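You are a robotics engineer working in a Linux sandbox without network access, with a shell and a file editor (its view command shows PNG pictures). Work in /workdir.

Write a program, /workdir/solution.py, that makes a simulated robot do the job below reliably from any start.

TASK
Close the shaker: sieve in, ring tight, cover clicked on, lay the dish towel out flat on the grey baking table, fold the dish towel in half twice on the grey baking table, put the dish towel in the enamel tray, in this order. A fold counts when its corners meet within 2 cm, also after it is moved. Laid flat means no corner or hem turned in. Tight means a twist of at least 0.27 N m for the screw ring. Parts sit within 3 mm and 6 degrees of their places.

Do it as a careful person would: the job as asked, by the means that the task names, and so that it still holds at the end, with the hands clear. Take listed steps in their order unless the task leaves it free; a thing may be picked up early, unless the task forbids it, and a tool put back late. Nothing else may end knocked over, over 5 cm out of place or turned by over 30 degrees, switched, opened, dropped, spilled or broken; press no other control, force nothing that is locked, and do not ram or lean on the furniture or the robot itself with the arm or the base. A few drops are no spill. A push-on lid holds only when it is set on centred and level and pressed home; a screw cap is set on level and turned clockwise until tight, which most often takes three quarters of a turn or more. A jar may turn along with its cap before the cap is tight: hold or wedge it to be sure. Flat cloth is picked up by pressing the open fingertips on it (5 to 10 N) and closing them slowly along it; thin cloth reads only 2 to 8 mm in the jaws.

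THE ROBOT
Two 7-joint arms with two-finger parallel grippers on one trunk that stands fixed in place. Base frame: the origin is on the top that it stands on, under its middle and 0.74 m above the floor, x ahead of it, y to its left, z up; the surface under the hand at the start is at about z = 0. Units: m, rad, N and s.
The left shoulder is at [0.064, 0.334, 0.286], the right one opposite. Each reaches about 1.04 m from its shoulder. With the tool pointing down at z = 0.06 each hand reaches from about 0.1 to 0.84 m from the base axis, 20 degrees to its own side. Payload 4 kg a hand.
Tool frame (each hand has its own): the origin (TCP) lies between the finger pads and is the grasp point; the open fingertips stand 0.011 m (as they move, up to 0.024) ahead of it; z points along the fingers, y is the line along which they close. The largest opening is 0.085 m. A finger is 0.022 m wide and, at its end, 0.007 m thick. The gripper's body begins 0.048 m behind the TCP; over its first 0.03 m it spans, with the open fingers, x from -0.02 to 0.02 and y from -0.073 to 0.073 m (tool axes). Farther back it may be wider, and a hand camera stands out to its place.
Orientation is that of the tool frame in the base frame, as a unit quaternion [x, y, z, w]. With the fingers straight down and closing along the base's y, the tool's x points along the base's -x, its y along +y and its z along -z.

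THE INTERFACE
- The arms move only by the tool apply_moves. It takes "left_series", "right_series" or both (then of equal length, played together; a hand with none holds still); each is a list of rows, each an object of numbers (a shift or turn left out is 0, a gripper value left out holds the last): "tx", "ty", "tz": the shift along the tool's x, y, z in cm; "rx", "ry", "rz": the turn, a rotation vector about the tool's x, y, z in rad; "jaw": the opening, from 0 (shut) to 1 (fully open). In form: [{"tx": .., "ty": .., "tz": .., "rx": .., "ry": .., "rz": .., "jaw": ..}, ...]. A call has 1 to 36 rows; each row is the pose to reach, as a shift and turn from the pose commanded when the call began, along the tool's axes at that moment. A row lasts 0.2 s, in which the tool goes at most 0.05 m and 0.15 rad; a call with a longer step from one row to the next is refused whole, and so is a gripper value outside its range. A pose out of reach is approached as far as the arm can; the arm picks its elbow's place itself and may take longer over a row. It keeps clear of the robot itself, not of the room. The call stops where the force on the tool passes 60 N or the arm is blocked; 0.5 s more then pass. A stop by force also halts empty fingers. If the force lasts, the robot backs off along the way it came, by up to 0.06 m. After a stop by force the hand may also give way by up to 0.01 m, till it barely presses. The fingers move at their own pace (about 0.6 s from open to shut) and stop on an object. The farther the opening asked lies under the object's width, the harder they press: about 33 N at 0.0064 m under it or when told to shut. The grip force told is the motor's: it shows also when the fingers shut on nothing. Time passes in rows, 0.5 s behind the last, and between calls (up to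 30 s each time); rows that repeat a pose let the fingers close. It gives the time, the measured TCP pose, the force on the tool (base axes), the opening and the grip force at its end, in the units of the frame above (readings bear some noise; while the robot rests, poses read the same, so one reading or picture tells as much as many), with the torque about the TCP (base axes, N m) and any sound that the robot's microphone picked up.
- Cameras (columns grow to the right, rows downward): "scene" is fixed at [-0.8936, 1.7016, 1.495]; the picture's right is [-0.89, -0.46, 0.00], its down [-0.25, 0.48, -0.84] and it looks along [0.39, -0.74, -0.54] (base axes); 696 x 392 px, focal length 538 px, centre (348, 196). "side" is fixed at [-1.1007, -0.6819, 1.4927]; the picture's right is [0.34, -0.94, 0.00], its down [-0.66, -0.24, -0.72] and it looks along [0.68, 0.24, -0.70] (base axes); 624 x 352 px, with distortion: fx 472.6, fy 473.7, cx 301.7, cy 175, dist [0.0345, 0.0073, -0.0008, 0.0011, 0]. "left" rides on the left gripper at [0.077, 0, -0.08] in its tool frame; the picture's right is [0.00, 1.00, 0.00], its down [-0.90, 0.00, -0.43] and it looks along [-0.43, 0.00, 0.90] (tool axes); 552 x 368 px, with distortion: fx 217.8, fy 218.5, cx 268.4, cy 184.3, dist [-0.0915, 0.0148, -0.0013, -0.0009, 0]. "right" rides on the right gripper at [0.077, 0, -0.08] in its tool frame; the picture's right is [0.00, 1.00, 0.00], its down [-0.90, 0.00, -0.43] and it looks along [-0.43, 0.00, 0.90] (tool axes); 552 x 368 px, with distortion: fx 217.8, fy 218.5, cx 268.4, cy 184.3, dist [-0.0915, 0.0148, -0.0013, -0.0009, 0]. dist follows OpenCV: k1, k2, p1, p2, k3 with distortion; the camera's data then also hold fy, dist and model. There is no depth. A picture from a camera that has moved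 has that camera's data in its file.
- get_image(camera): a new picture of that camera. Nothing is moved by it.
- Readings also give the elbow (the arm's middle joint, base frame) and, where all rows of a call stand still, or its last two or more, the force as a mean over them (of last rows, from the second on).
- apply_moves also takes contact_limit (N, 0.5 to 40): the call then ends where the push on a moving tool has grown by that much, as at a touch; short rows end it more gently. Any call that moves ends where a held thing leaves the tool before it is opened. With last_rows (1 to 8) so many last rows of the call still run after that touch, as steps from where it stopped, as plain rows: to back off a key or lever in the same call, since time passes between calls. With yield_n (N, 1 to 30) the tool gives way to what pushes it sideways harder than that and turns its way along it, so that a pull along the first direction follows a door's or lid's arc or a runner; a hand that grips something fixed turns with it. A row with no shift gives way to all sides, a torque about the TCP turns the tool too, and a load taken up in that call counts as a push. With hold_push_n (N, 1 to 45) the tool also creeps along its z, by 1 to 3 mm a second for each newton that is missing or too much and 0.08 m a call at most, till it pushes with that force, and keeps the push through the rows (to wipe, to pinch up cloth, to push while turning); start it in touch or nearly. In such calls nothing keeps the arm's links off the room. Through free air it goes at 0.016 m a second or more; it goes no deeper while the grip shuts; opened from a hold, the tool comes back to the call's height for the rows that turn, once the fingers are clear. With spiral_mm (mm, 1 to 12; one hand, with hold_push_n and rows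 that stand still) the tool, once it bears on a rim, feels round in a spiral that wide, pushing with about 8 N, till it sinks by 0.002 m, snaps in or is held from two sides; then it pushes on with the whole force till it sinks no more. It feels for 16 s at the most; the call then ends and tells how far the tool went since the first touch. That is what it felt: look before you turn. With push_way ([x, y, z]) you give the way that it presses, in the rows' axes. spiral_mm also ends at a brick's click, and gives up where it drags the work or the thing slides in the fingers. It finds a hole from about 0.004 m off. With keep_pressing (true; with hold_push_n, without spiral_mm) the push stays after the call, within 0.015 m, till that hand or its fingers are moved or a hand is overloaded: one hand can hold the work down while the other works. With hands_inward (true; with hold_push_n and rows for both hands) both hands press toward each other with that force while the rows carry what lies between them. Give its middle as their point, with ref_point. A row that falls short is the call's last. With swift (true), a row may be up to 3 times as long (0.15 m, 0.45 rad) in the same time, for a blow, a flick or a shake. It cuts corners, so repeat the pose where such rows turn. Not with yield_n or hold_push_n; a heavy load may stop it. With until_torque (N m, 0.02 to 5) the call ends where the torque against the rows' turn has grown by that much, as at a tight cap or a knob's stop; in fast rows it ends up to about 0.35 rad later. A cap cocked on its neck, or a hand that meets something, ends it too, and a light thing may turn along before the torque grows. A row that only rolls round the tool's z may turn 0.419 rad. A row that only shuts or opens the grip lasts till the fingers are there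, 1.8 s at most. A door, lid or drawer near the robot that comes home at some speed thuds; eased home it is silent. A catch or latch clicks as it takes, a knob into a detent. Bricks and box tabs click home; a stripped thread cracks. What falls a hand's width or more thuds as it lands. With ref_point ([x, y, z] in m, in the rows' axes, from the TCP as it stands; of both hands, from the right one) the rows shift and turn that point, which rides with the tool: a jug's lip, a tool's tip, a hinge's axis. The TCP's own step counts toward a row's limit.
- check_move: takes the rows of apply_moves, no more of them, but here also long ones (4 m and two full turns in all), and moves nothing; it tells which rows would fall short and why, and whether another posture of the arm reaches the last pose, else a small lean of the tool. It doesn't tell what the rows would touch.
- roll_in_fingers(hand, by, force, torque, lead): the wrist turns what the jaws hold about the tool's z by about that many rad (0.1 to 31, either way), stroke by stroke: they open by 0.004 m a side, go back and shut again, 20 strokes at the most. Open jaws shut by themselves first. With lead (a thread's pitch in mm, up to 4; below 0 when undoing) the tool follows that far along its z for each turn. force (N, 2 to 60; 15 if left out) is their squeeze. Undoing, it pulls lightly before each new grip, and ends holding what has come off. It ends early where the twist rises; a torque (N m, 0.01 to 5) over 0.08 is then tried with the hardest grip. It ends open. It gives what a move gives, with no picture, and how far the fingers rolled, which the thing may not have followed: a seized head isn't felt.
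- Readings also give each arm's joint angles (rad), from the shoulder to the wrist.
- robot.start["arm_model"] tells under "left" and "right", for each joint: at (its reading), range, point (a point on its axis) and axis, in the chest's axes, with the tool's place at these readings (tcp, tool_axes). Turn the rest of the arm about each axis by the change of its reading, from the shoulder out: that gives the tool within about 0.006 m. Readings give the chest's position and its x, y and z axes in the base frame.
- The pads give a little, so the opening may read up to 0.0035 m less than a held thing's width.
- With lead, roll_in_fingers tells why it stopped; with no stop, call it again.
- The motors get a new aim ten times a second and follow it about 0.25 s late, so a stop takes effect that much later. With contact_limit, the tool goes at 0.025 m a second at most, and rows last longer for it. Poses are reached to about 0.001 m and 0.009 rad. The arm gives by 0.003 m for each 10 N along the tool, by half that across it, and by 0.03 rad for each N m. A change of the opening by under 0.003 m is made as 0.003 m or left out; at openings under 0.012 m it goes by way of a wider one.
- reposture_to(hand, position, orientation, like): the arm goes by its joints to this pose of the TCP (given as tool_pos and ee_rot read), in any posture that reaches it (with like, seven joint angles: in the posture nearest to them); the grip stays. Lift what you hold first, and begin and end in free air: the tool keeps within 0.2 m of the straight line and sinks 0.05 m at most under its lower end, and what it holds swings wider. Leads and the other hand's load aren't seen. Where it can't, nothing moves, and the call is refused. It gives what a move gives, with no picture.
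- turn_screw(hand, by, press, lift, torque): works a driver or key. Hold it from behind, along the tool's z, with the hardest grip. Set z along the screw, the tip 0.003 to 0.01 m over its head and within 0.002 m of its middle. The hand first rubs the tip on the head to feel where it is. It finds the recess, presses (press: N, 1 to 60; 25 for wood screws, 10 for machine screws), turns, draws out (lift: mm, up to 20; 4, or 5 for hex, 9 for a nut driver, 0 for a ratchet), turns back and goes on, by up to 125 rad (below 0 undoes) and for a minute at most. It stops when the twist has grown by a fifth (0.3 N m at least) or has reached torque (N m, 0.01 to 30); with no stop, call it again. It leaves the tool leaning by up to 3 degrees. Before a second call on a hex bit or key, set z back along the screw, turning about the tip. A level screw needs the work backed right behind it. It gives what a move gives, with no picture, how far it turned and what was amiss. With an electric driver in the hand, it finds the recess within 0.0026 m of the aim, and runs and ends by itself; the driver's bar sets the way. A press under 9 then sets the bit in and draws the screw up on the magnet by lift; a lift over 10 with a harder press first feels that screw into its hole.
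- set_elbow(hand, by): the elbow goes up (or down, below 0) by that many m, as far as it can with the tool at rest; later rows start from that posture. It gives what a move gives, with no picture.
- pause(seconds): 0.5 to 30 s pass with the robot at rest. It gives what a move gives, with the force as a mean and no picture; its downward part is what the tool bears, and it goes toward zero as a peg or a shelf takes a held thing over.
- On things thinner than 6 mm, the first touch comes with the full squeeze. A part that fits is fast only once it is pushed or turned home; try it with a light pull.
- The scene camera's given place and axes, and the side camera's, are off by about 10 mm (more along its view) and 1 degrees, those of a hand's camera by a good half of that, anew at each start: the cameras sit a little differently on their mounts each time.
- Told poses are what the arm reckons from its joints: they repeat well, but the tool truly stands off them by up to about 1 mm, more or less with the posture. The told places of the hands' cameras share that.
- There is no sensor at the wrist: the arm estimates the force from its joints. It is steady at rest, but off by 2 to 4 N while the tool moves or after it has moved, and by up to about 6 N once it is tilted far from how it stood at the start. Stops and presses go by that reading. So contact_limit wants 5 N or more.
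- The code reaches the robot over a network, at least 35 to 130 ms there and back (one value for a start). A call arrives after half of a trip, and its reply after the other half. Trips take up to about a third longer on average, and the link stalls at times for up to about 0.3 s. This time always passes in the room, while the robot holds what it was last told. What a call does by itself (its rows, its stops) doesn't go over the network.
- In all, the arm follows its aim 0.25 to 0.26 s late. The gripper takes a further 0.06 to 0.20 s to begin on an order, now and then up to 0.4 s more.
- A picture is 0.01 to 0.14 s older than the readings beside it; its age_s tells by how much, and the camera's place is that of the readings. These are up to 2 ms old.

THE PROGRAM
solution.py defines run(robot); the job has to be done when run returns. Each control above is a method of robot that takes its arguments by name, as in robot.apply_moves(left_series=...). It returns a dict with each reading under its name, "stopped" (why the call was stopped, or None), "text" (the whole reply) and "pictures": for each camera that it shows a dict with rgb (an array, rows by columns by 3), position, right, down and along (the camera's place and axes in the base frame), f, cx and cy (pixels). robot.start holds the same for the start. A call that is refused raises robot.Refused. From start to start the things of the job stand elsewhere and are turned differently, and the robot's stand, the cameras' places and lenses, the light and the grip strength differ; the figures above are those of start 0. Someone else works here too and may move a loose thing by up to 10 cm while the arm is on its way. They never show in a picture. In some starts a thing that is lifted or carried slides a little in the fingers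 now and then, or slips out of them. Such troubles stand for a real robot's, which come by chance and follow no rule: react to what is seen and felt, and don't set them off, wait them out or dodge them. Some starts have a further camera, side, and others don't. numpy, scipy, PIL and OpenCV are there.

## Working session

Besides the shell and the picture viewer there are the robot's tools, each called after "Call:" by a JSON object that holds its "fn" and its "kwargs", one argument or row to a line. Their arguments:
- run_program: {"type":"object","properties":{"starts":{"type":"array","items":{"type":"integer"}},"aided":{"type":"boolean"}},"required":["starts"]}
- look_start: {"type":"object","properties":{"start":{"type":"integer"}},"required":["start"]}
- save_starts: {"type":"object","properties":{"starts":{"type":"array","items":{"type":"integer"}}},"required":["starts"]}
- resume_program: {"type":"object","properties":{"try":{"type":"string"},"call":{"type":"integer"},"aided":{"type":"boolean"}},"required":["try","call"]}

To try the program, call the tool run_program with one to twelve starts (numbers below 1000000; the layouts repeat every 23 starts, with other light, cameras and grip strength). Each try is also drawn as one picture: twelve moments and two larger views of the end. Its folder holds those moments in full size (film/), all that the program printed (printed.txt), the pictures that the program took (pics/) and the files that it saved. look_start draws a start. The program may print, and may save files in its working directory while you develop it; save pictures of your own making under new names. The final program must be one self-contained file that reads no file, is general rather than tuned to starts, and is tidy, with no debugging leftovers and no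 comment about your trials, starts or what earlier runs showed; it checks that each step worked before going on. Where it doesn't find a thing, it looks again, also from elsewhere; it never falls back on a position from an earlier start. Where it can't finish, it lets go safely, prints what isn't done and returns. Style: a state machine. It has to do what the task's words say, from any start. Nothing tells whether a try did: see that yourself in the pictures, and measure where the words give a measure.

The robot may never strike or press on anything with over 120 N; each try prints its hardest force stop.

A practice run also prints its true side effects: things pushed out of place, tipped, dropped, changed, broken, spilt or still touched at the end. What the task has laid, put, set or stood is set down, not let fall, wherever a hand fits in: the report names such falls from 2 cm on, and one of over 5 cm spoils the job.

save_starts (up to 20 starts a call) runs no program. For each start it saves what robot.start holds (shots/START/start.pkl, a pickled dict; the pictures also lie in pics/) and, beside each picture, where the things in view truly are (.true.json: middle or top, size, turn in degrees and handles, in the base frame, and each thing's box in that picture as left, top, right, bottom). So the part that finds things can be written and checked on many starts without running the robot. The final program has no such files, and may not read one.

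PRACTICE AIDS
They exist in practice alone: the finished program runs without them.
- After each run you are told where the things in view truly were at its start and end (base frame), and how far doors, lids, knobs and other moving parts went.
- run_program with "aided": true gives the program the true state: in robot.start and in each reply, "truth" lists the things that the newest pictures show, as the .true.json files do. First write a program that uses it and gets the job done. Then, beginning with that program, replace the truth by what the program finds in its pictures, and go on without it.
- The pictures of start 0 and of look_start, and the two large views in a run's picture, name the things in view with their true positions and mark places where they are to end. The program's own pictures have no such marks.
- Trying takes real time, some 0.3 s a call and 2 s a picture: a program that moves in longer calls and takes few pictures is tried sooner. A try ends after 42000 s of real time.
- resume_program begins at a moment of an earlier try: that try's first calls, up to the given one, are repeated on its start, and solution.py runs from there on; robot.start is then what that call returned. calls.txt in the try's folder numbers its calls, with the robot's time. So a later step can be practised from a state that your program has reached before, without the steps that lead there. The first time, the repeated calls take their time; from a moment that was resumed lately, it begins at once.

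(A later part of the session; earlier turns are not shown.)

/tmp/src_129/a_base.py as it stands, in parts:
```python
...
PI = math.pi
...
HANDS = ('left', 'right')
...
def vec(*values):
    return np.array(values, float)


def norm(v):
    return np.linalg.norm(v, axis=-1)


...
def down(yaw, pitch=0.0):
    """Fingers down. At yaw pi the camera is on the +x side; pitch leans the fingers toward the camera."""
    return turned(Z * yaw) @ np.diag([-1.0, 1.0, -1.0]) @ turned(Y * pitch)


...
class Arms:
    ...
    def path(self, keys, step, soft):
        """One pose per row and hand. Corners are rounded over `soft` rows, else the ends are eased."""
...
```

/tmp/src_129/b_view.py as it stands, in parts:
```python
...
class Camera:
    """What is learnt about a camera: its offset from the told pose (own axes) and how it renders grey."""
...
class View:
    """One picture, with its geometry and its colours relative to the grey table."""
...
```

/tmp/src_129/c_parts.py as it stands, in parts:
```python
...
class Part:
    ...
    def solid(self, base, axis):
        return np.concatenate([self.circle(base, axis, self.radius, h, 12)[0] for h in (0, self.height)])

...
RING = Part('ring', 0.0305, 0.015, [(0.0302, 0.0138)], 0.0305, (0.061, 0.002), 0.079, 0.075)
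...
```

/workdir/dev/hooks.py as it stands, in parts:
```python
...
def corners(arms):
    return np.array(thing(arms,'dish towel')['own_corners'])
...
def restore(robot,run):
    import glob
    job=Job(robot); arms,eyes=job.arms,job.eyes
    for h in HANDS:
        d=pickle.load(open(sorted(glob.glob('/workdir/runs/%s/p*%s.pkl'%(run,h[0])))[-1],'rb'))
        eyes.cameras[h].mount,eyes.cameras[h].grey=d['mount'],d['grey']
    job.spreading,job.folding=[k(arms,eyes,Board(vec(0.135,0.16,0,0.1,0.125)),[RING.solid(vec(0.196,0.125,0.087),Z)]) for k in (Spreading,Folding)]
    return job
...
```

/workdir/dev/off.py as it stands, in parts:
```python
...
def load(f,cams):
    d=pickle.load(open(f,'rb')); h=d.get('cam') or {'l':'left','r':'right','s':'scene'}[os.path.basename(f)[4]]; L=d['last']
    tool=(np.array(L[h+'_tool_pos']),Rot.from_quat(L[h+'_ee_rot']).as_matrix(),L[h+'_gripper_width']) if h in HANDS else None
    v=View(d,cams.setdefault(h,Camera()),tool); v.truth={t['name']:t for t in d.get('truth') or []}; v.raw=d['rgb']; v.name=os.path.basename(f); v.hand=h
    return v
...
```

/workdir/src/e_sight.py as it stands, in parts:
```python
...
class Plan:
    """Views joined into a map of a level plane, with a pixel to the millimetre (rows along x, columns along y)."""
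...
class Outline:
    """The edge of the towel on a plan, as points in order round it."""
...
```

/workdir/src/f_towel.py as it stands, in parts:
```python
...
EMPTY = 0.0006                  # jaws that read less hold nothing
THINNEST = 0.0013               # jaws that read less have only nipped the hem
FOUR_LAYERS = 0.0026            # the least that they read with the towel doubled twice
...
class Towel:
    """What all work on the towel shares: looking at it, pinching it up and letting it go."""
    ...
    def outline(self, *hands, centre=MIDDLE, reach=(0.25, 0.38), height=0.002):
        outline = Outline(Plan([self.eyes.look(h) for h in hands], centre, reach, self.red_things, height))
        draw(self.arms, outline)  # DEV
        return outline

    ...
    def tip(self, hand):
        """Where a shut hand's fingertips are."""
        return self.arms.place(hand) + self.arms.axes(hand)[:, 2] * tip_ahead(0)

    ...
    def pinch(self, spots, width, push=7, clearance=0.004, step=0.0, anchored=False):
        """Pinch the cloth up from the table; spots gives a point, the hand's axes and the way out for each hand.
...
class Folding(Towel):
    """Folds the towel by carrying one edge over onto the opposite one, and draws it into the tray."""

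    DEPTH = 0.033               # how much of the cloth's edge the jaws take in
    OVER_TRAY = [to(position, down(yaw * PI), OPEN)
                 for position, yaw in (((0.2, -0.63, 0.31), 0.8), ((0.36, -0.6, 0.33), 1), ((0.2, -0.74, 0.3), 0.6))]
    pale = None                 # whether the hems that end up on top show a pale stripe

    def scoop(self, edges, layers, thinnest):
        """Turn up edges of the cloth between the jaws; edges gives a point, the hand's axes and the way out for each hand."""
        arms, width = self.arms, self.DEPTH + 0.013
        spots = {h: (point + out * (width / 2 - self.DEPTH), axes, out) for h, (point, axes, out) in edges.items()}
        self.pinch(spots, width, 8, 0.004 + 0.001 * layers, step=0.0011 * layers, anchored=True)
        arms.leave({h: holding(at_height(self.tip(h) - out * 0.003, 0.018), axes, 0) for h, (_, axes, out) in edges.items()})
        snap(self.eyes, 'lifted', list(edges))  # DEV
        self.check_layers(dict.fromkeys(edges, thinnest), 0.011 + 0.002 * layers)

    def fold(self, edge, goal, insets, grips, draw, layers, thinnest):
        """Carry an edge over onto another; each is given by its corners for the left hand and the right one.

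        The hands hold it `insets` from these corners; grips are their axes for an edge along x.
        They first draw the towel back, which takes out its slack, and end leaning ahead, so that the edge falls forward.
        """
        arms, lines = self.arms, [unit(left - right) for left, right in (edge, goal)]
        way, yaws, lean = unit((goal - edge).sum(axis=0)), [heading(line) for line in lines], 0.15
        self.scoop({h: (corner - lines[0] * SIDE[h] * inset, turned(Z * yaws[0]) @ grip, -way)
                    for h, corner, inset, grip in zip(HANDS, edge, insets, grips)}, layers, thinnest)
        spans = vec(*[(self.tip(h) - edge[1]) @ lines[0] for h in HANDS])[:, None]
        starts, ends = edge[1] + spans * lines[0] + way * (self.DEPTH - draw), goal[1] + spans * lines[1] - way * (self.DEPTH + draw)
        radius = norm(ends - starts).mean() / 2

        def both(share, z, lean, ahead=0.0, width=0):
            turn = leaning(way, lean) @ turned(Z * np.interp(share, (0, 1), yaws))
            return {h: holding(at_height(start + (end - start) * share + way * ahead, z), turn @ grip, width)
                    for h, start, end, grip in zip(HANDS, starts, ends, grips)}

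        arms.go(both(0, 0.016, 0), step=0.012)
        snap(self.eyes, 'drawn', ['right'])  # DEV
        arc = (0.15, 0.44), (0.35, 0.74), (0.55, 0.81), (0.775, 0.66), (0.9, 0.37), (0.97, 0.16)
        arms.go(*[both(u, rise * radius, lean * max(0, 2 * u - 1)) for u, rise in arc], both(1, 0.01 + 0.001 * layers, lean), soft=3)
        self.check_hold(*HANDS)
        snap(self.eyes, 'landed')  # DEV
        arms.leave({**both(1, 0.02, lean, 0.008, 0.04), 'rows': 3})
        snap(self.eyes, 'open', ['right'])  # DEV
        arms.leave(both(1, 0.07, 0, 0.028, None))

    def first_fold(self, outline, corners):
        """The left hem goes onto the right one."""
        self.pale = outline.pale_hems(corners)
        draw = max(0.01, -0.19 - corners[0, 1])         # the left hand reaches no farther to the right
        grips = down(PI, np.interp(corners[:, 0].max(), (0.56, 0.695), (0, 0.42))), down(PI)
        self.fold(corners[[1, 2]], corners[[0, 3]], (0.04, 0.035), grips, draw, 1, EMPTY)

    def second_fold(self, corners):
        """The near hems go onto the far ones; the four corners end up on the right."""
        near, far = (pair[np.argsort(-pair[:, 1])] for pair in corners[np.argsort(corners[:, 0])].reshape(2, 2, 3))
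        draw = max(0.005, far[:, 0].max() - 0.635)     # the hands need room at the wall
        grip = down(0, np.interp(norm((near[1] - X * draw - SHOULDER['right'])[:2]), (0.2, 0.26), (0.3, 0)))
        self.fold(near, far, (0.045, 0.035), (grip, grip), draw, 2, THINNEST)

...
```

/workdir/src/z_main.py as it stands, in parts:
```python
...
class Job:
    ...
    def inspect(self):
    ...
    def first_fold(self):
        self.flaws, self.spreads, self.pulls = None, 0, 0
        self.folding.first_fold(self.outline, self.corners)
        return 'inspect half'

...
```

```bash
cd /workdir; sed -n '/def pinch(self/,/def release/p;/def grip_line/,/def centred/p' /tmp/src_129/f_towel.py; cat dev/hooks.py; for d in runs/119_*; do echo $d; grep -E "GAPS (survey|towed)|STATE (put|inspect q|inspect tray|second)|STAGGER" $d/log.txt | awk '/STATE inspect q/{f=1} f' | head -8 | cut -c1-150; done
```

```text
    def pinch(self, spots, width, push=7, clearance=0.004, step=0.0, until=0.0):
        """Pinch the cloth up from the table; spots gives a point, the hand's axes and the way out for each hand.

        Where the outer finger stands beside the cloth, the hand tilts so that it is lower by `step`.
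        The jaws close from `width` `until` that opening.
        """
        arms, widths = self.arms, [width] * 3 + list(np.arange(width - 0.01, max(until + 0.004, 0.012), -0.01)) + [until]

        def tilted(hand, opening):
            _, axes, out = spots[hand]
            return leaning(out, math.asin(step / (max(opening, 0.016) + 0.004))) @ axes

        def pose(hand, opening):
            shift = (tilted(hand, width) - tilted(hand, opening))[:, 2] * 0.02
            return goals[hand] + shift, tilted(hand, opening), opening

        goals = {h: touching(spots[h][0], tilted(h, width), width, clearance, spots[h][2]) for h in spots}
        self.approach({h: to(goals[h] + Z * 0.06, tilted(h, width), width) for h in spots})
        arms.leave({h: to(goals[h]) for h in spots})
        rows = {h + '_series': arms.series(h, [pose(h, w) for w in widths]) for h in spots}
        arms.call('apply_moves', **rows, hold_push_n=push)
        snap(self.eyes, 'shut', list(spots))  # DEV

    def release(self, *hands, width=0.04):
    def grip_line(self, ends, insets, axes, width, clearance, until):
        """Pinch the towel up across a line, near both its ends; from the opening `until` on, the jaws shut in the air."""
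        arms, outs = self.arms, {h: unit(ends[h] - ends[OTHER[h]]) for h in HANDS}
        spots = {h: (ends[h] - outs[h] * inset, axes[h], outs[h]) for h, inset in zip(HANDS, insets)}
        say('LINE', mm(ends['left']), mm(ends['right']))  # DEV
        self.pinch(spots, width, 10, clearance, until=until)
        clear_of_cloth = {h: to(arms.place(h) + Z * 0.0055) for h in HANDS}
        with contextlib.suppress(Parted):
            arms.go(clear_of_cloth)     # this mostly takes the push off
        arms.leave(clear_of_cloth, {**{h: to(width=0) for h in HANDS}, 'rows': 4})
        snap(self.eyes, 'closed')  # DEV
        again = {h: spots[h] for h in HANDS if arms.width(h) < THINNEST}
        if again:
            say('AGAIN', list(again))  # DEV
            self.release(*again)
            self.pinch(again, 0.04, 10, clearance)
        self.check_layers(dict.fromkeys(HANDS, THINNEST), 0.009)

    def centred(self, ends, axes, width):
def keep(arms, camera, picture, cam=None, tag=''):
    name='p%03d%s'%(arms.calls,camera[0])
    d=dict(picture); d['last']={k:v for k,v in arms.reading.items() if k not in('pictures','arm_model')}; d['truth']=arms.truth; d['cam']=camera
    if cam: d['mount']=cam.mount.copy(); d['grey']=cam.grey
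    pickle.dump(d,open(name+'.pkl','wb'))
    cv2.imwrite(name+tag+'.png',picture['rgb'][:,:,::-1])
    if not tag: say(arms.calls,'pic',name)
def thing(arms,name):
    if not isinstance(name,str): name={'can':'shaker can','sieve':'sieve top','ring':'screw ring','cover':'dust cover'}[name.name]
    t=next((t for t in arms.truth or [] if t['name']==name),None)
    return t and {k:v for k,v in t.items() if k in('centre','tilt','own_corners','lies_open','yaw')}
    
def corners(arms):
    return np.array(thing(arms,'dish towel')['own_corners'])
def gaps(arms,tag):
    t=thing(arms,'dish towel')
    if not t: return say('GAPS',tag,'unseen')
    c=np.array(t['own_corners']); D=lambda i,j:int(1000*norm(c[i]-c[j]))
    say('GAPS',tag,' '.join('(%d %d %d)'%tuple(np.round(p*1000)) for p in c),'01:%d 32:%d 03:%d 12:%d 02:%d 13:%d'%(D(0,1),D(3,2),D(0,3),D(1,2),D(0,2),D(1,3)),t.get('lies_open'))
def snap(eyes,tag,hands=HANDS):
    for h in hands:
        p=eyes.arms.call('get_image',camera=h)['pictures'][h]; keep(eyes.arms,h,p,eyes.cameras.get(h),tag)
    gaps(eyes.arms,tag)
def lowest(arms):
    t=thing(arms,'dish towel')
    if not t: return 'unseen'
    c=np.array(t['own_corners']); return 'true', int(c[:,2].argmin()), c[c[:,2].argmin()].tolist()
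def draw(arms,o):
    p=o.plan; im=cv2.applyColorMap(np.clip((p.dye+0.2)*200,0,255).astype(np.uint8),cv2.COLORMAP_TURBO)
    for q,tr in zip(((o.points-p.origin)*1000).astype(int),o.true): im[q[0],q[1]]=255*tr
    t=thing(arms,'dish towel')
    for i,c in enumerate(t['own_corners'] if t else []):
        q=((np.array(c)-p.origin)*1000).astype(int); cv2.circle(im,(int(q[1]),int(q[0])),2,(255,0,255),-1)
    for tip in o.tips():
        q=((tip.place-p.origin)*1000).astype(int); r=(q+tip.out*30).astype(int); cv2.line(im,(int(q[1]),int(q[0])),(int(r[1]),int(r[0])),(255,255,255) if tip.angle<1.9 else (0,0,0),2)
    cv2.imwrite('p%03dmap.png'%arms.calls,im[::-1,::-1]); gaps(arms,'survey')
def start_no(): return int(os.getcwd().split('start')[-1]) if 'start' in os.getcwd() else 0
def setup(robot):
    job=Job(robot); arms,eyes,sh=job.arms,job.eyes,job.shaker; f='/workdir/dev/state_%d.pkl'%start_no()
    if not os.path.exists(f):
        sh.prepare()
        pickle.dump(({h:(c.mount,c.grey) for h,c in eyes.cameras.items()},sh.can,[RING.solid(*sh.loose[RING])] if RING in sh.loose else []),open(f,'wb'))
    cams,can,red=pickle.load(open(f,'rb'))
    job.spreading,job.folding=[k(arms,eyes,Board(vec(0.135,0.16,0,0.1,0.125)),red) for k in (Spreading,Folding)]
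    for h in HANDS: eyes.cameras[h].mount,eyes.cameras[h].grey=cams[h]
    return job
def peek(eyes,hand='left'):
    eyes.arms.call('get_image',camera=hand); return corners(eyes.arms)
def mm(v): return np.round(np.array(v)*1000).astype(int).tolist()
def restore(robot,run):
    import glob
    job=Job(robot); arms,eyes=job.arms,job.eyes
    for h in HANDS:
        d=pickle.load(open(sorted(glob.glob('/workdir/runs/%s/p*%s.pkl'%(run,h[0])))[-1],'rb'))
        eyes.cameras[h].mount,eyes.cameras[h].grey=d['mount'],d['grey']
    job.spreading,job.folding=[k(arms,eyes,Board(vec(0.135,0.16,0,0.1,0.125)),[RING.solid(vec(0.196,0.125,0.087),Z)]) for k in (Spreading,Folding)]
    return job
def nearest_corner(arms,corner,out):
    t=thing(arms,'dish towel')
    if not t: return None
    c=np.array(t['own_corners']); i=int(norm(c-corner).argmin()); return 'c%d'%i, 'd', mm((corner-c[i])@out), 'z', mm(c[i,2])
runs/119_start200
STATE inspect quarter call 309 t 539.4
GAPS survey (550 45 1) (540 56 1) (544 56 2) (548 53 11) 01:14 32:10 03:12 12:4 02:12 13:13 0.26
STAGGER left 5 [[549, 52], [548, 51], [544, 53]] [545, 53, 0] [[0.135, -0.991, 0.0], [-0.997, -0.073, 0.0]]
STATE put away call 315 t 548.9
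GAPS towed (234 -544 5) (213 -540 5) (212 -541 7) (215 -545 15) 01:21 32:9 03:21 12:2 02:22 13:11 0.25
STATE inspect tray call 323 t 564.1
GAPS survey (234 -544 5) (213 -540 5) (212 -540 7) (216 -545 15) 01:21 32:10 03:20 12:2 02:22 13:11 0.26
STAGGER right 26 [[215, -545], [237, -550], [212, -541]] [229, -534, 0] [[0.426, -0.905, 0.0], [-0.887, -0.462, 0.0]]
runs/119_start201
STATE inspect quarter call 173 t 305.1
GAPS survey (558 58 1) (341 2 1) (398 168 8) (547 57 10) 01:224 32:185 03:14 12:175 02:194 13:213 0.34
GAPS survey (558 58 1) (341 2 1) (398 168 8) (547 57 10) 01:224 32:185 03:14 12:175 02:194 13:213 0.34
GAPS survey (558 58 1) (341 2 1) (398 168 8) (547 57 10) 01:224 32:185 03:14 12:175 02:194 13:213 0.34
GAPS survey (395 -130 1) (480 141 6) (467 405 10) (478 42 1) 01:284 32:363 03:190 12:264 02:539 13:99 0.4
GAPS survey (470 -380 20) (544 39 1) (352 184 13) (466 -120 1) 01:425 32:324 03:260 12:240 02:576 13:177 0.43
GAPS survey (612 -289 16) (370 99 12) (617 304 5) (356 -83 9) 01:457 32:466 03:328 12:321 02:593 13:182 0.61
GAPS survey (673 -229 1) (667 210 3) (337 253 6) (382 -226 1) 01:439 32:481 03:291 12:332 02:587 13:520 0.88
runs/119_start202
STATE inspect quarter call 215 t 350.4
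GAPS survey (560 44 1) (532 79 1) (558 53 7) (552 56 18) 01:44 32:12 03:22 12:37 02:11 13:34 0.27
STAGGER left 36 [[555, 60], [557, 52], [533, 78]] [560, 80, 0] [[0.016, -1.0, 0.0], [-0.988, -0.151, 0.0]]
GAPS survey (560 44 1) (532 79 1) (558 53 7) (552 56 18) 01:44 32:12 03:22 12:37 02:11 13:34 0.27
GAPS survey (428 -354 1) (369 40 1) (440 -31 4) (539 -304 1) 01:398 32:290 03:121 12:100 02:323 13:383 0.3
GAPS survey (542 -9 1) (417 378 6) (446 275 3) (529 -81 14) 01:406 32:365 03:74 12:107 02:299 13:472 0.41
GAPS survey (335 -120 7) (548 273 1) (451 153 6) (628 -267 14) 01:447 32:455 03:327 12:154 02:296 13:546 0.58
GAPS survey (666 -246 3) (668 226 15) (344 242 7) (325 -240 1) 01:472 32:482 03:341 12:324 02:584 13:578 0.97
runs/119_start203
runs/119_start204
runs/119_start205
STATE inspect quarter call 373 t 621.1
GAPS survey (551 56 9) (548 53 14) (553 44 2) (551 56 6) 01:6 32:12 03:2 12:15 02:14 13:9 0.26
STAGGER left 5 [[549, 60], [547, 56], [547, 56]] [551, 58, 0] [[0.081, -0.997, 0.0], [-0.996, -0.085, 0.0]]
STATE put away call 379 t 630.6
GAPS towed (213 -518 15) (217 -523 17) (224 -520 7) (214 -517 12) 01:6 32:11 03:3 12:12 02:13 13:8 0.24
STATE inspect tray call 387 t 645.8
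GAPS survey (214 -517 15) (218 -522 17) (224 -520 7) (214 -516 12) 01:6 32:11 03:3 12:11 02:13 13:8 0.26
STAGGER right 18 [[219, -518], [224, -523], [206, -522]] [217, -515, 0] [[0.553, -0.833, 0.0], [-0.809, -0.588, 0.0]]
runs/119_start206
STATE inspect quarter call 303 t 457.6
GAPS survey (554 60 1) (511 105 1) (540 76 4) (544 59 6) 01:62 32:17 03:11 12:41 02:21 13:56 0.29
GAPS survey (554 60 1) (511 105 1) (540 76 4) (544 59 6) 01:62 32:17 03:11 12:41 02:21 13:56 0.29
GAPS survey (554 60 1) (511 105 1) (540 76 4) (544 59 6) 01:62 32:17 03:11 12:41 02:21 13:56 0.29
GAPS survey (561 219 1) (591 240 1) (579 222 11) (559 216 9) 01:36 32:20 03:8 12:23 02:20 13:40 0.2
GAPS survey (436 -231 1) (571 -14 14) (489 -11 1) (434 -328 10) 01:255 32:321 03:97 12:83 02:226 13:342 0.26
GAPS survey (507 -84 2) (443 220 6) (636 101 1) (493 -229 9) 01:310 32:359 03:145 12:226 02:225 13:451 0.41
GAPS survey (397 -109 6) (618 235 19) (431 120 4) (659 -256 12) 01:409 32:439 03:300 12:220 02:231 13:492 0.56
runs/119_start207
STATE inspect quarter call 184 t 311.3
GAPS survey (550 40 1) (527 39 1) (552 52 5) (550 50 9) 01:23 32:4 03:12 12:28 02:12 13:26 0.26
STAGGER left 1 [[548, 53], [549, 52], [548, 53]] [548, 56, 0] [[0.12, -0.993, 0.0], [-0.992, -0.123, 0.0]]
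STATE put away call 190 t 321.5
GAPS towed (285 -514 5) (271 -499 5) (268 -503 12) (268 -506 13) 01:20 32:3 03:20 12:8 02:21 13:11 0.25
STATE inspect tray call 198 t 336.9
GAPS survey (286 -514 5) (271 -499 5) (268 -503 12) (268 -506 13) 01:21 32:3 03:21 12:8 02:22 13:11 0.26
STAGGER right 26 [[267, -505], [284, -521], [270, -500]] [288, -504, 0] [[-0.193, -0.981, 0.0], [-0.993, 0.121, 0.0]]
runs/119_start208
STATE inspect quarter call 183 t 307.1
GAPS survey (549 53 9) (548 60 5) (552 58 5) (553 46 3) 01:8 32:12 03:10 12:4 02:7 13:15 0.26
STAGGER left 5 [[545, 60], [546, 58], [542, 61]] [547, 56, 0] [[0.099, -0.995, 0.0], [-0.993, -0.12, 0.0]]
STATE put away call 189 t 317.0
GAPS towed (292 -509 15) (305 -496 14) (313 -499 7) (315 -513 8) 01:18 32:14 03:24 12:11 02:24 13:20 0.25
STATE inspect tray call 197 t 331.9
GAPS survey (293 -509 15) (305 -495 14) (313 -499 7) (316 -513 8) 01:18 32:14 03:24 12:11 02:23 13:21 0.27
STAGGER right 19 [[295, -505], [313, -501], [313, -501]] [314, -503, 0] [[-0.163, -0.987, 0.0], [-0.993, 0.119, 0.0]]
runs/119_start209
runs/119_start210
runs/119_start211
STATE inspect quarter call 158 t 258.5
GAPS survey (555 46 1) (515 61 1) (566 41 5) (555 52 7) 01:42 32:15 03:8 12:54 02:12 13:41 0.27
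GAPS survey (555 46 1) (515 61 1) (566 41 5) (555 52 7) 01:42 32:15 03:8 12:54 02:12 13:41 0.27
GAPS survey (555 46 1) (515 61 1) (566 41 5) (555 52 7) 01:42 32:15 03:8 12:54 02:12 13:41 0.27
GAPS survey (449 -150 2) (415 -188 1) (394 -151 5) (406 -167 21) 01:51 32:25 03:49 12:42 02:55 13:30 0.19
GAPS survey (461 163 1) (592 -116 7) (424 94 1) (472 408 43) 01:308 32:320 03:248 12:268 02:78 13:538 0.48
GAPS survey (352 116 4) (637 -254 6) (416 -93 1) (626 308 1) 01:467 32:452 03:334 12:273 02:218 13:562 0.56
GAPS survey (346 114 10) (645 -258 9) (391 -108 1) (626 295 1) 01:477 32:466 03:333 12:295 02:226 13:553 0.57
```

```bash
cd /workdir; cat dev/first.py | head -50; cat src/b_view.py | sed -n '1,160p'
```

```text
"per first fold: corners (far-right, far-left, near-left, near-right) by stage"
import sys,re,numpy as np
def cs(l): return np.array([[int(v) for v in p.split()] for p in re.findall(r'\(([-\d ]+)\)',l)])
for d in sys.argv[1:]:
    L=open(d+'/log.txt').read().split('\n'); on=False
    for i,l in enumerate(L):
        if l.startswith('GAPS') and '(' in l: c=cs(l); tag=l.split()[1]
        if l.startswith('STATE first fold'): order=[np.argmax(c@w_) for w_ in((1,-1,0),(1,1,0),(-1,1,0),(-1,-1,0))]; on=True; out=[d[5:].replace('start',''),''.join(map(str,order)),'z',c[order,2].tolist()]
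        if on and l.startswith('PALE'): out.append(''.join('TF'['False' in w] for w in l.split()[1:] if 'True' in w or 'False' in w))
        if on and l.startswith('GAPS') and '(' in l:
            q=c[order]
            if tag=='apex': out+=['| apex z',q[:,2].tolist(),'y',(q[:,1]-q[:,1].min()).tolist(),'dx',[int(q[1,0]-q[0,0]),int(q[2,0]-q[3,0])]]
            if tag=='landed': out+=['| lower short',[int(q[1,1]-q[0,1]),int(q[2,1]-q[3,1])],'dx',[int(q[1,0]-q[0,0]),int(q[2,0]-q[3,0])],'z',q[:,2].tolist()]; print(*[str(o).replace(', ',' ') for o in out]); on=False
        if l.startswith('FAILED'): on=False

# ---------------------------------------------------------------- pictures

class Camera:
    """What is learnt about a camera: its offset from the told pose (own axes) and how it renders grey."""

    def __init__(self):
        self.mount, self.grey = np.zeros(6), None


class View:
    """One picture, with its geometry and its colours relative to the grey table."""

    def __init__(self, picture, camera, tool=None, load=None):
        self.camera, self.tool, self.load = camera, tool, load
        self.told = np.array(picture['position'], float)
        self.told_axes = Rot.from_matrix(np.column_stack([picture[k] for k in ('right', 'down', 'along')])).as_matrix()
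        self.focal = vec(picture['f'], picture.get('fy', picture['f']))
        self.centre = vec(picture['cx'], picture['cy'])
        self.dist = np.array(picture.get('dist', np.zeros(5)), float)
        rgb = picture['rgb'].astype(np.float32)
        level = rgb.mean(axis=2)
        bright = (level >= np.median(level)) & (rgb.max(axis=2) < 250)
        if camera.grey is None:
            camera.grey = np.median(rgb[bright] / level[bright, None], axis=0)
        self.rgb = rgb / (camera.grey * np.median(level[bright])).astype(np.float32)
        red, green, blue = cv2.split(cv2.GaussianBlur(self.rgb, (0, 0), 0.6))
        self.level = (red + green + blue) / 3
        self.redness = np.log((red + 0.06) / (green + 0.06))
        self.yellowness = np.log((green + 0.06) / (blue + 0.06))
        self.colour = cv2.merge([self.level, 1.5 * (red - green), 1.5 * (green - blue)])

    @property
    def place(self):
        return self.told + self.told_axes @ self.camera.mount[:3]

    @property
    def axes(self):
        return self.told_axes @ turned(self.camera.mount[3:])

    def project(self, points):
        local = (points - self.place) @ self.axes
        flat = local[..., :2] / np.maximum(local[..., 2:], 1e-3)
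        x, y = np.moveaxis(flat / np.maximum(norm(flat) / 2, 1)[..., None], -1, 0)
        k1, k2, p1, p2, k3 = self.dist
        r2 = x * x + y * y
        scale = 1 + r2 * (k1 + r2 * (k2 + r2 * k3))
        return np.stack([x * scale + 2 * p1 * x * y + p2 * (r2 + 2 * x * x),
                         y * scale + 2 * p2 * x * y + p1 * (r2 + 2 * y * y)], axis=-1) * self.focal + self.centre

    def rays(self, pixels):
        matrix = np.array([[self.focal[0], 0, self.centre[0]], [0, self.focal[1], self.centre[1]], [0, 0, 1]])
        flat = cv2.undistortPoints(np.array(pixels, float).reshape(-1, 1, 2), matrix, self.dist).reshape(-1, 2)
        return unit(np.c_[flat, np.ones(len(flat))] @ self.axes.T)

    def on_plane(self, pixels, height):
        rays = self.rays(pixels)
        return self.place + rays * ((height - self.place[2]) / np.minimum(rays[:, 2:], -1e-3))

    def clear(self, solids=(), margin=3):
        """1 where the picture is hidden neither by the hand's fingers and load nor by the hull of one of the solids."""
        mask = np.ones(self.level.shape, np.uint8)
        solids = list(solids)
        if self.tool is not None:
            position, axes, width = self.tool
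            tip, half = tip_ahead(width), width / 2
            sections = [(0.011, half, half + 0.008, tip), (0.011, half, half + 0.012, tip - 0.036),
                        (0.019, half - 0.006, half + 0.03, tip - 0.042), (0.02, 0, 0.075, -0.055)]
            solids += [] if self.load is None else [position + self.load @ axes.T]
            for side in (-1, 1):
                rims = [[(x * s, y * side, z) for s in (-1, 1) for y in (inner, outer)] for x, inner, outer, z in sections]
                solids += [position + np.array(a + b) @ axes.T for a, b in zip(rims, rims[1:])]
        for solid in solids:
            cv2.fillConvexPoly(mask, cv2.convexHull(np.round(self.project(solid)).astype(np.int32)), 0)
        return cv2.erode(mask, np.ones((2 * margin + 1,) * 2), borderValue=0).astype(np.float32)


def sample(image, pixels):
    """Values of an image at an array of pixel positions of any shape; 0 outside."""
    flat = pixels.reshape(-1, 2).astype(np.float32)
    grid = np.resize(flat, (-(-len(flat) // 1024), 1024, 2))
    values = cv2.remap(image, grid[..., 0], grid[..., 1], cv2.INTER_LINEAR)
    return values.reshape(-1, *image.shape[2:])[:len(flat)].reshape(pixels.shape[:-1] + image.shape[2:])


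def blobs(mask, least=1):
    """The connected parts of a mask, largest first."""
    _, labels, stats, _ = cv2.connectedComponentsWithStats(mask.astype(np.uint8))
    return [labels == i + 1 for i in np.argsort(-stats[1:, cv2.CC_STAT_AREA]) if stats[i + 1, cv2.CC_STAT_AREA] >= least]


def pixels_of(mask):
    return np.argwhere(mask)[:, ::-1].astype(float)


def edge_normals(view, points, along):
    """Pixels of points on a curve, and the curve's normals in the picture (to the right of `along`, seen from above)."""
    pixels = view.project(points)
    tangent = unit(view.project(points + along * 0.0005) - pixels)
    return pixels, np.stack([-tangent[..., 1], tangent[..., 0]], axis=-1)


def nearest_edges(image, pixels, normals, reach):
    """Offset along each normal to the best edge within reach, and its contrast. In a
    one-channel image only edges count that fall along the normal."""
    steps = np.arange(-reach - 1, reach + 1.01, 0.25)
    profile = sample(image, pixels[:, None] + steps[:, None] * normals[:, None])
    fall = profile[:, :-6] - profile[:, 6:]
    contrast, steps = norm(fall) if fall.ndim == 3 else fall, steps[3:-3]
    peak = np.pad((contrast[:, 1:-1] >= contrast[:, :-2]) & (contrast[:, 1:-1] > contrast[:, 2:]), ((0, 0), (1, 1)))
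    best = np.argmax(peak * contrast * np.exp(-(steps / reach) ** 2), axis=1).clip(1, len(steps) - 2)
    before, top, after = (contrast[np.arange(len(best)), best + i] for i in (-1, 0, 1))
    shift = np.clip((before - after) / np.minimum(2 * (before - 2 * top + after), -1e-6), -0.5, 0.5)
    return steps[best] + 0.25 * shift, top * peak[np.arange(len(best)), best]


def fit_outline(guess, outline, sights, reaches, prior, faint=0.05):
    """Fit a model's outline to the edges in pictures.

    outline(values, view) gives points, tangents and which of them show; sights are (view, image, clear mask);
    prior(values) gives further residuals. Returns the values and the share of the outline found in place."""
    values = np.array(guess, float)
    for reach in reaches:
        found, shown = [], 0
        for view, image, clear in sights:
            points, along, shows = outline(values, view)
            pixels, normals = edge_normals(view, points, along)
            offset, contrast = nearest_edges(image, pixels, normals, reach)
            shows = shows & (sample(clear, pixels) > 0.9)
            weight = np.sqrt(np.clip(contrast / (3 * faint), 0, 1)) * (contrast > faint) * shows
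            found.append((view, pixels + normals * offset[:, None], normals, weight))
            shown += shows.sum()

        def misses(v):
            return np.concatenate([((view.project(outline(v, view)[0]) - edge) * normals).sum(axis=1) * weight
                                   for view, edge, normals, weight in found])

        scale = 0.25 * reach
        values = least_squares(lambda v: np.r_[np.arcsinh(misses(v) / scale) * scale, prior(v)], values,
                               x_scale=0.01, max_nfev=12).x
    weights = np.concatenate([f[3] for f in found])
    return values, ((np.abs(misses(values)) < 0.8 * weights) & (weights > 0)).sum() / max(shown, 12)


class Eyes:
    """Takes pictures with the hand cameras."""

    def __init__(self, arms):
        self.arms, self.cameras = arms, {h: Camera() for h in HANDS}

    def look(self, hand, load=None):
        """A new view; load is the outline of what the hand holds, as points in the tool's frame."""
        picture = self.arms.call('get_image', camera=hand)['pictures'][hand]
        keep(self.arms, hand, picture, self.cameras[hand])  # DEV
        return View(picture, self.cameras[hand], (self.arms.place(hand), self.arms.axes(hand), self.arms.width(hand)), load)

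    def look_from(self, hand, position, axes, load=None):
        self.arms.travel(hand, position, axes, OPEN if load is None else None)
        return self.look(hand, load)
```

```bash
cd /workdir; cat > dev/flatcorn.py <<'EOF'
"errors of flat-towel corner estimates, by stretch"
import sys,glob,pickle,re,os
os.chdir('/tmp/dry'); sys.path.insert(0,'/workdir')
src=''.join(open(f).read() for f in sorted(glob.glob('/workdir/src/[a-z]_*.py')))+open('/workdir/dev/hooks.py').read()
exec(src)
say=lambda *a:None
def view(f):
    d=pickle.load(open(f,'rb')); c=Camera(); c.mount,c.grey=d['mount'],d['grey']; h=d['cam']; L=d['last']
    return View(d,c,(np.array(L[h+'_tool_pos']),Rot.from_quat(L[h+'_ee_rot']).as_matrix(),L[h+'_gripper_width'])),d
res={}
for d in sys.argv[1:]:
    d='/workdir/'+d
    for m in re.finditer(r'STATE first fold call (\d+)',open(d+'/log.txt').read()):
        n=int(m.group(1))
        try: (a,_),(b,D)=view('%s/p%03dl.pkl'%(d,n-1)),view('%s/p%03dr.pkl'%(d,n))
        except FileNotFoundError: continue
        t=next(t for t in D['truth'] if t['name']=='dish towel'); c=np.array(t['own_corners'])
        o=Outline(Plan([a,b],Towel.MIDDLE,(0.25,0.38),[RING.solid(vec(0.196,0.125,0.087),Z)]))
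        line=d[-12:]
        for s in ((0.06,0.28),(0.03,0.16),(0.022,0.11),(0.012,0.07),(0.008,0.05)):
            try: k=o.corners(s)
            except Failed: continue
            tr=c[norm(c[None]-k[:,None]).argmin(axis=1)]; e=(k-tr)[:,:2]*1000
            res.setdefault(s,[]).append(np.c_[e,tr[:,2]*1000])
            if s==(0.012,0.07): line+=' '+str(np.round(np.c_[e,tr[:,2]*1000]).astype(int).tolist())
        print(line)
for s,e in res.items():
    e=np.array(e); rel=np.array([e[:,1,0]-e[:,0,0],e[:,2,0]-e[:,3,0]])
    print(s,len(e),'mean',np.round(e[...,:2].mean(axis=0),1).tolist(),'sd',np.round(e[...,:2].std(axis=0).mean(axis=0),1),'rel x rms',np.round(np.sqrt((rel**2).mean()),1))
EOF
python3 dev/flatcorn.py runs/119_* runs/113_*
```

```text
119_start200 [[3, 2, 4], [10, 1, 16], [3, -5, 1], [-4, -4, 16]]
119_start201 [[2, -2, 5], [7, -5, 1], [-1, -4, 8], [0, -1, 1]]
119_start201 [[0, -4, 8], [-1, 2, 4], [-2, -6, 8], [-3, -1, 3]]
119_start202 [[2, 1, 7], [1, -3, 1], [1, -1, 2], [4, -8, 14]]
119_start202 [[-3, 3, 2], [0, 3, 4], [1, -2, 5], [-2, 0, 1]]
119_start203 [[3, -1, 3], [2, -1, 4], [0, -2, 1], [3, 1, 1]]
119_start204 [[1, 6, 1], [0, 0, 1], [-1, 3, 1], [1, 0, 1]]
119_start205 [[0, -1, 4], [-1, -3, 1], [-2, -3, 1], [-1, -1, 1]]
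119_start205 [[1, -3, 7], [2, 1, 1], [-4, -8, 3], [1, 2, 1]]
119_start206 [[3, 2, 1], [-1, -4, 1], [2, -8, 5], [2, -1, 8]]
119_start207 [[0, 1, 5], [12, -6, 7], [1, -2, 1], [5, 0, 2]]
119_start208 [[-2, -2, 3], [-3, -3, 1], [-3, -4, 1], [1, 3, 1]]
119_start208 [[0, -3, 8], [-1, 1, 7], [0, -5, 6], [0, -1, 1]]
119_start209 [[3, 2, 9], [-3, -6, 14], [3, -1, 2], [1, 0, 3]]
119_start210 [[3, -2, 9], [5, -3, 1], [-3, -1, 11], [1, 0, 6]]
119_start211 [[1, -2, 4], [4, -2, 1], [-2, 1, 1], [1, 1, 3]]
119_start211 [[0, -3, 4], [4, 0, 1], [6, 0, 1], [1, -3, 1]]
113_start200 [[-3, -1, 5], [2, 0, 4], [1, 1, 6], [-1, 0, 1]]
113_start201 [[-1, 0, 1], [1, 2, 1], [0, -6, 6], [3, -1, 3]]
113_start202 [[2, 2, 6], [3, -1, 5], [1, 0, 1], [2, 3, 1]]
113_start204 [[-5, -3, 5], [-2, -3, 2], [-1, -2, 4], [-4, 0, 1]]
113_start205 [[1, 0, 1], [2, -3, 1], [-1, 0, 1], [1, -4, 1]]
113_start206 [[-4, -2, 1], [6, -6, 3], [-3, -10, 3], [-2, 3, 1]]
113_start207 [[0, -4, 11], [1, -3, 9], [-2, 3, 9], [-1, 3, 1]]
113_start209 [[-4, 6, 5], [-1, 0, 2], [0, -5, 9], [1, 1, 1]]
113_start209 [[-1, 1, 4], [1, -5, 1], [5, -2, 1], [-3, 0, 7]]
(0.06, 0.28) 26 mean [[-0.9, -2.7], [2.0, -0.6], [-1.5, -1.8], [0.6, 0.2]] sd [3.4 3.3] rel x rms 5.4
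(0.03, 0.16) 26 mean [[0.5, -1.9], [2.0, -0.3], [-1.0, -1.4], [0.8, -0.1]] sd [3.3 3.3] rel x rms 4.8
(0.022, 0.11) 26 mean [[0.6, -1.0], [2.1, -1.2], [-0.8, -1.9], [0.6, 0.0]] sd [3.2 3.2] rel x rms 4.3
(0.012, 0.07) 26 mean [[0.1, -0.3], [2.0, -1.8], [-0.0, -2.6], [0.3, -0.3]] sd [2.7 2.8] rel x rms 3.8
(0.008, 0.05) 26 mean [[0.1, 0.6], [1.3, -1.6], [1.0, -3.0], [0.7, 0.1]] sd [2.5 2.5] rel x rms 3.4
```

```bash
cd /workdir; cp -r src /tmp/src_131; python3 - <<'EOF'
import re
p='src/f_towel.py'; s=open(p).read()
s=s.replace("DEPTH = 0.033 ","DEPTH = 0.035 ")
s=s.replace("self.pinch(spots, width, 8, 0.004 + 0.001 * layers, step=0.0011 * layers, anchored=True)","self.pinch(spots, width, 10, 0.003 + 0.0012 * layers, step=0.0011 * layers - 0.0008, anchored=True)")
s=s.replace("def fold(self, edge, goal, insets, grips, draw, layers, thinnest):","def fold(self, edge, goal, mark, insets, grips, draw, layers, thinnest):")
s=s.replace("""        spans = vec(*[(self.tip(h) - edge[1]) @ lines[0] for h in HANDS])[:, None]
        starts, ends = edge[1] + spans * lines[0] + way * (self.DEPTH - draw), goal[1] + spans * lines[1] - way * (self.DEPTH + draw)
""","""        spans = vec(*[(self.tip(h) - mark @ edge) @ lines[0] for h in HANDS])[:, None]
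        starts, ends = (mark @ pair + spans * line + way * (side * self.DEPTH - draw) for pair, line, side in zip((edge, goal), lines, (1, -1)))
""")
s=s.replace("self.fold(corners[[1, 2]], corners[[0, 3]], (0.04, 0.035), grips, draw, 1, EMPTY)","self.fold(corners[[1, 2]], corners[[0, 3]], vec(0.5, 0.5), (0.06, 0.06), grips, draw, 1, EMPTY)")
s=s.replace("self.fold(near, far, (0.045, 0.035), (grip, grip), draw, 2, THINNEST)","self.fold(near, far, vec(0, 1), (0.04, 0.058), (grip, grip), draw, 2, FOUR_LAYERS)")
open(p,'w').write(s)
p='src/z_main.py'; s=open(p).read()
s=s.replace("self.folding.first_fold(self.outline, self.corners)","self.folding.first_fold(self.outline, self.outline.corners((0.012, 0.07)))")
open(p,'w').write(s)
EOF
cat > dev/t.py <<'EOF'
def run(robot):
    job=restore(robot,'119_start211')
    job.stop=('take out','inspect','untangle')
    job.until=290
    job.inspect()
    job.run('first fold')
EOF
python3 dev/build.py dev/t.py
```

```text
(no output)
```

Call:
{"fn": "resume_program", "kwargs": {
  "try": "119_start211",
  "call": 106,
  "aided": true
}}

```text
start 211: the program ran to its end; ended at 187 s after 5 calls; force stops 0; side effects: none; picture: runs/132_start211/film.png
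truly, at the start (base frame, m): sieve top middle [0.263, 0.229, 0.018], turned -85.0 degrees; screw ring middle [0.047, 0.229, 0.02], turned -90.0 degrees; dust cover middle [0.08, 0.115, 0.019], turned -90.0 degrees; dish towel middle [0.193, -0.237, 0.025], its own corners [[0.267, -0.345, 0.001], [0.157, -0.23, 0.001], [0.082, -0.209, 0.013], [0.257, -0.311, 0.041]], 16% lying open; grey baking table top [0.33, -0.23, 0.0], turned 90.0 degrees; towel tray top [0.133, -0.55, 0.004], turned -100.0 degrees; shaker can middle [0.195, 0.125, 0.055], turned -90.0 degrees
truly, at the end (base frame, m): sieve top middle [0.263, 0.229, 0.018], turned -85.0 degrees; screw ring middle [0.047, 0.229, 0.02], turned -90.0 degrees; dust cover middle [0.08, 0.115, 0.019], turned -90.0 degrees; dish towel middle [0.5, -0.009, 0.001], its own corners [[0.334, -0.257, 0.003], [0.324, 0.23, 0.001], [0.663, 0.245, 0.001], [0.678, -0.247, 0.004]], 100% lying open; grey baking table top [0.33, -0.23, 0.0], turned 90.0 degrees; towel tray top [0.133, -0.55, 0.004], turned -100.0 degrees; shaker can middle [0.195, 0.125, 0.055], turned -90.0 degrees; small drying board middle [0.135, 0.16, 0.006], turned -90.0 degrees
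first fold, at 186 s: a pose was out of reach
```

```bash
cd /workdir; grep -v " pic " runs/132_start211/log.txt | cut -c1-200 | grep -E "GAPS|STATE|FAILED|RECT|STAGG|g[1-9]"
```

```text
GAPS survey (334 -257 3) (324 230 1) (663 245 1) (678 -247 4) 01:487 32:492 03:344 12:339 02:600 13:594 1.0
RECT [[677, -251], [666, 242], [324, 231], [342, -259]] sides [493, 343, 490, 335] bulge 5 skew 2 blunt [5, 2, 6, 2]
STATE first fold call 3 t 180.2
FAILED first fold a pose was out of reach
STATE inspect call 5 t 186.6
```

```bash
cd /workdir; grep -v " pic " runs/132_start211/log.txt | cut -c1-300
```

```text
1 apply t=180.2(0) l [0.49, 0.1795, 0.2803] F[0.4, -0.2, 1.1] w0.0853 g0 r [0.4891, -0.1796, 0.279] F[-0.2, 0.6, -1.3] w0.0853 g0
GAPS survey (334 -257 3) (324 230 1) (663 245 1) (678 -247 4) 01:487 32:492 03:344 12:339 02:600 13:594 1.0
RECT [[677, -251], [666, 242], [324, 231], [342, -259]] sides [493, 343, 490, 335] bulge 5 skew 2 blunt [5, 2, 6, 2]
STATE first fold call 3 t 180.2
4 apply t=185.6(3) l [0.5906, 0.2283, 0.1029] F[0.3, -0.1, 2.7] w0.0484 g0 r [0.3992, 0.1582, 0.1152] F[0.7, -0.3, -1.4] w0.0484 g0
    | right hand out of reach, approached as far as the arm can: row 12 (row 12: the arm would meet the other arm; short by 0.035 m and 0.122 rad)
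FAILED first fold a pose was out of reach
5 apply t=186.6(0) l [0.5906, 0.2281, 0.1031] F[0.3, -0.1, 2.8] w0.0403 g0 r [0.3993, 0.158, 0.1152] F[0.8, -0.3, -1.4] w0.0403 g0
STATE inspect call 5 t 186.6
```

```bash
cd /workdir; python3 - <<'EOF'
p='src/f_towel.py'; s=open(p).read()
s=s.replace("""        grips = down(PI, np.interp(corners[:, 0].max(), (0.56, 0.695), (0, 0.42))), down(PI)
""","""        pitch = np.interp(corners[:, 0].max(), (0.58, 0.695), (0, 0.36))
        grips = down(PI, pitch), down(PI, 0.6 * pitch)
""")
open(p,'w').write(s)
EOF
python3 dev/build.py dev/t.py
```

```text
(no output)
```

Call:
{"fn": "resume_program", "kwargs": {
  "try": "119_start211",
  "call": 106,
  "aided": true
}}

```text
start 211: the program ran to its end; ended at 246 s after 52 calls; force stops 0; side effects: none; picture: runs/133_start211/film.png
truly, at the start (base frame, m): sieve top middle [0.263, 0.229, 0.018], turned -85.0 degrees; screw ring middle [0.047, 0.229, 0.02], turned -90.0 degrees; dust cover middle [0.08, 0.115, 0.019], turned -90.0 degrees; dish towel middle [0.193, -0.237, 0.025], its own corners [[0.267, -0.345, 0.001], [0.157, -0.23, 0.001], [0.082, -0.209, 0.013], [0.257, -0.311, 0.041]], 16% lying open; grey baking table top [0.33, -0.23, 0.0], turned 90.0 degrees; towel tray top [0.133, -0.55, 0.004], turned -100.0 degrees; shaker can middle [0.195, 0.125, 0.055], turned -90.0 degrees
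truly, at the end (base frame, m): sieve top middle [0.263, 0.229, 0.018], turned -85.0 degrees; screw ring middle [0.047, 0.229, 0.02], turned -90.0 degrees; dust cover middle [0.08, 0.115, 0.019], turned -90.0 degrees; dish towel middle [0.56, -0.084, 0.006], its own corners [[0.642, -0.198, 0.011], [0.648, -0.191, 0.001], [0.62, -0.207, 0.006], [0.623, -0.21, 0.001]], 26% lying open; grey baking table top [0.33, -0.23, 0.0], turned 90.0 degrees; towel tray top [0.133, -0.55, 0.004], turned -100.0 degrees; shaker can middle [0.195, 0.125, 0.055], turned -90.0 degrees; small drying board middle [0.135, 0.16, 0.006], turned -90.0 degrees
truly, parts that move: pink mailer left inner wall turns from 90 (shut) to 0 (open) degrees: 0 at the start, 0 to 0 on the way, 0 at the end; pink mailer left outer wall turns from 90 (shut) to 0 (open) degrees: 0 at the start, 0 to 0 on the way, 0 at the end; pink mailer front wall turns from 90 (shut) to 0 (open) degrees: 0 at the start, 0 to 0 on the way, 0 at the end; pink mailer left front ear turns from 90 (shut) to 0 (open) degrees: -0 at the start, -0 to -0 on the way, -0 at the end; pink mailer right outer wall turns from 90 (shut) to 0 (open) degrees: -0 at the start, -0 to -0 on the way, -0 at the end; pink mailer right front ear turns from 90 (shut) to 0 (open) degrees: -0 at the start, -0 to -0 on the way, -0 at the end
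inspect quarter, at 244 s: the corners lie 30 mm apart
```

```bash
cd /workdir; grep -v " pic " runs/133_start211/log.txt | cut -c1-200 | grep -E "GAPS|STATE|FAILED|RECT|STAGG|g[1-9]|\|"
```

```text
GAPS survey (334 -257 3) (324 230 1) (663 245 1) (678 -247 4) 01:487 32:492 03:344 12:339 02:600 13:594 1.0
RECT [[677, -251], [666, 242], [324, 231], [342, -259]] sides [493, 343, 490, 335] bulge 5 skew 2 blunt [5, 2, 6, 2]
STATE first fold call 3 t 180.2
7 apply t=188.5(7) l [0.6092, 0.211, 0.0267] F[-1.7, 6.4, 12.4] w0.0029 g8 r [0.3862, 0.2035, 0.0263] F[-1.7, 2.2, 9.4] w0.0023 g11
GAPS shut (335 -249 4) (339 224 1) (652 237 2) (679 -239 4) 01:473 32:476 03:344 12:313 02:580 13:574 0.95
10 apply t=189.6(3) l [0.608, 0.2039, 0.0351] F[-0.6, 0.9, 2.0] w0.0023 g8 r [0.3853, 0.1956, 0.0332] F[0.1, -0.5, -1.8] w0.0023 g12
GAPS lifted (335 -249 4) (341 214 4) (651 231 11) (679 -239 4) 01:463 32:470 03:344 12:310 02:574 13:565 0.94
13 apply t=191.9(7) l [0.6055, 0.263, 0.0392] F[-0.2, 0.9, 3.1] w0.0029 g8 r [0.3832, 0.2549, 0.0386] F[-0.7, -0.6, -1.3] w0.0023 g12
GAPS drawn (333 -205 4) (336 270 9) (654 285 15) (678 -192 4) 01:475 32:477 03:345 12:318 02:585 13:574 0.96
15 apply t=196.3(20) l [0.6188, -0.1595, 0.0311] F[-0.2, 2.1, 3.6] w0.0029 g8 r [0.3951, -0.1677, 0.0351] F[-0.1, 1.5, -0.3] w0.0023 g11
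GAPS landed (333 -206 4) (347 -148 10) (670 -139 12) (678 -193 4) 01:59 32:55 03:345 12:323 02:343 13:334 0.5
GAPS open (333 -206 2) (342 -185 20) (674 -188 11) (678 -193 1) 01:29 32:11 03:345 12:332 02:341 13:336 0.5
STATE inspect half call 20 t 200.1
GAPS survey (333 -206 2) (342 -187 20) (674 -188 11) (678 -193 1) 01:27 32:11 03:345 12:332 02:341 13:336 0.5
RECT [[344, -206], [678, -196], [674, 46], [326, 36]] sides [334, 242, 348, 243] bulge 6 skew -6 blunt [1, 4, 2, 6]
STATE second fold call 24 t 205.1
28 apply t=215.8(13) l [0.3637, -0.0021, 0.0256] F[1.2, 10.8, 10.5] w0.0032 g36 r [0.373, -0.1478, 0.0257] F[-5.8, -10.3, 10.0] w0.0067 g18
GAPS shut (343 -188 1) (354 -180 25) (670 -188 11) (674 -193 1) 01:27 32:11 03:331 12:316 02:327 13:321 0.46
31 apply t=217.5(11) l [0.3694, -0.0004, 0.0385] F[3.4, 13.2, 4.5] w0.0032 g35 r [0.3783, -0.1492, 0.0371] F[-3.3, -12.1, -1.2] w0.0043 g35
GAPS lifted (349 -191 14) (360 -184 36) (673 -188 11) (677 -193 1) 01:25 32:11 03:328 12:314 02:324 13:319 0.45
34 apply t=219.8(13) l [0.3212, -0.0036, 0.0399] F[5.0, 12.1, 5.4] w0.0032 g35 r [0.3311, -0.1523, 0.0401] F[-4.2, -12.6, -4.4] w0.0043 g35
GAPS drawn (301 -193 17) (312 -188 38) (624 -204 11) (628 -209 1) 01:24 32:11 03:327 12:313 02:323 13:318 0.46
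36 apply t=223.4(23) l [0.6043, 0.0041, 0.0381] F[6.1, 13.6, 2.8] w0.0032 g35 r [0.606, -0.1467, 0.0356] F[-7.8, -10.3, 4.4] w0.0043 g35
GAPS landed (575 -191 14) (588 -184 35) (621 -205 8) (625 -208 1) 01:25 32:8 03:54 12:47 02:48 13:55 0.24
GAPS open (631 -195 34) (643 -185 23) (620 -207 8) (623 -210 1) 01:19 32:8 03:37 12:35 02:30 13:38 0.25
STATE find tray call 41 t 226.4
STATE inspect quarter call 45 t 234.9
GAPS survey (642 -198 11) (648 -191 1) (620 -207 6) (623 -210 1) 01:13 32:6 03:24 12:32 02:24 13:31 0.26
RECT [[650, -206], [662, 27], [495, 46], [470, -203]] sides [233, 168, 250, 180] bulge 12 skew -3 blunt [16, 15, 1, 1]
STAGGER right 30 [[642, -199], [624, -211], [648, -193]] [650, -206, 0] [[-1.0, 0.021, 0.0], [0.05, 0.999, 0.0]]
FAILED inspect quarter the corners lie 30 mm apart
STATE inspect call 52 t 245.6
```

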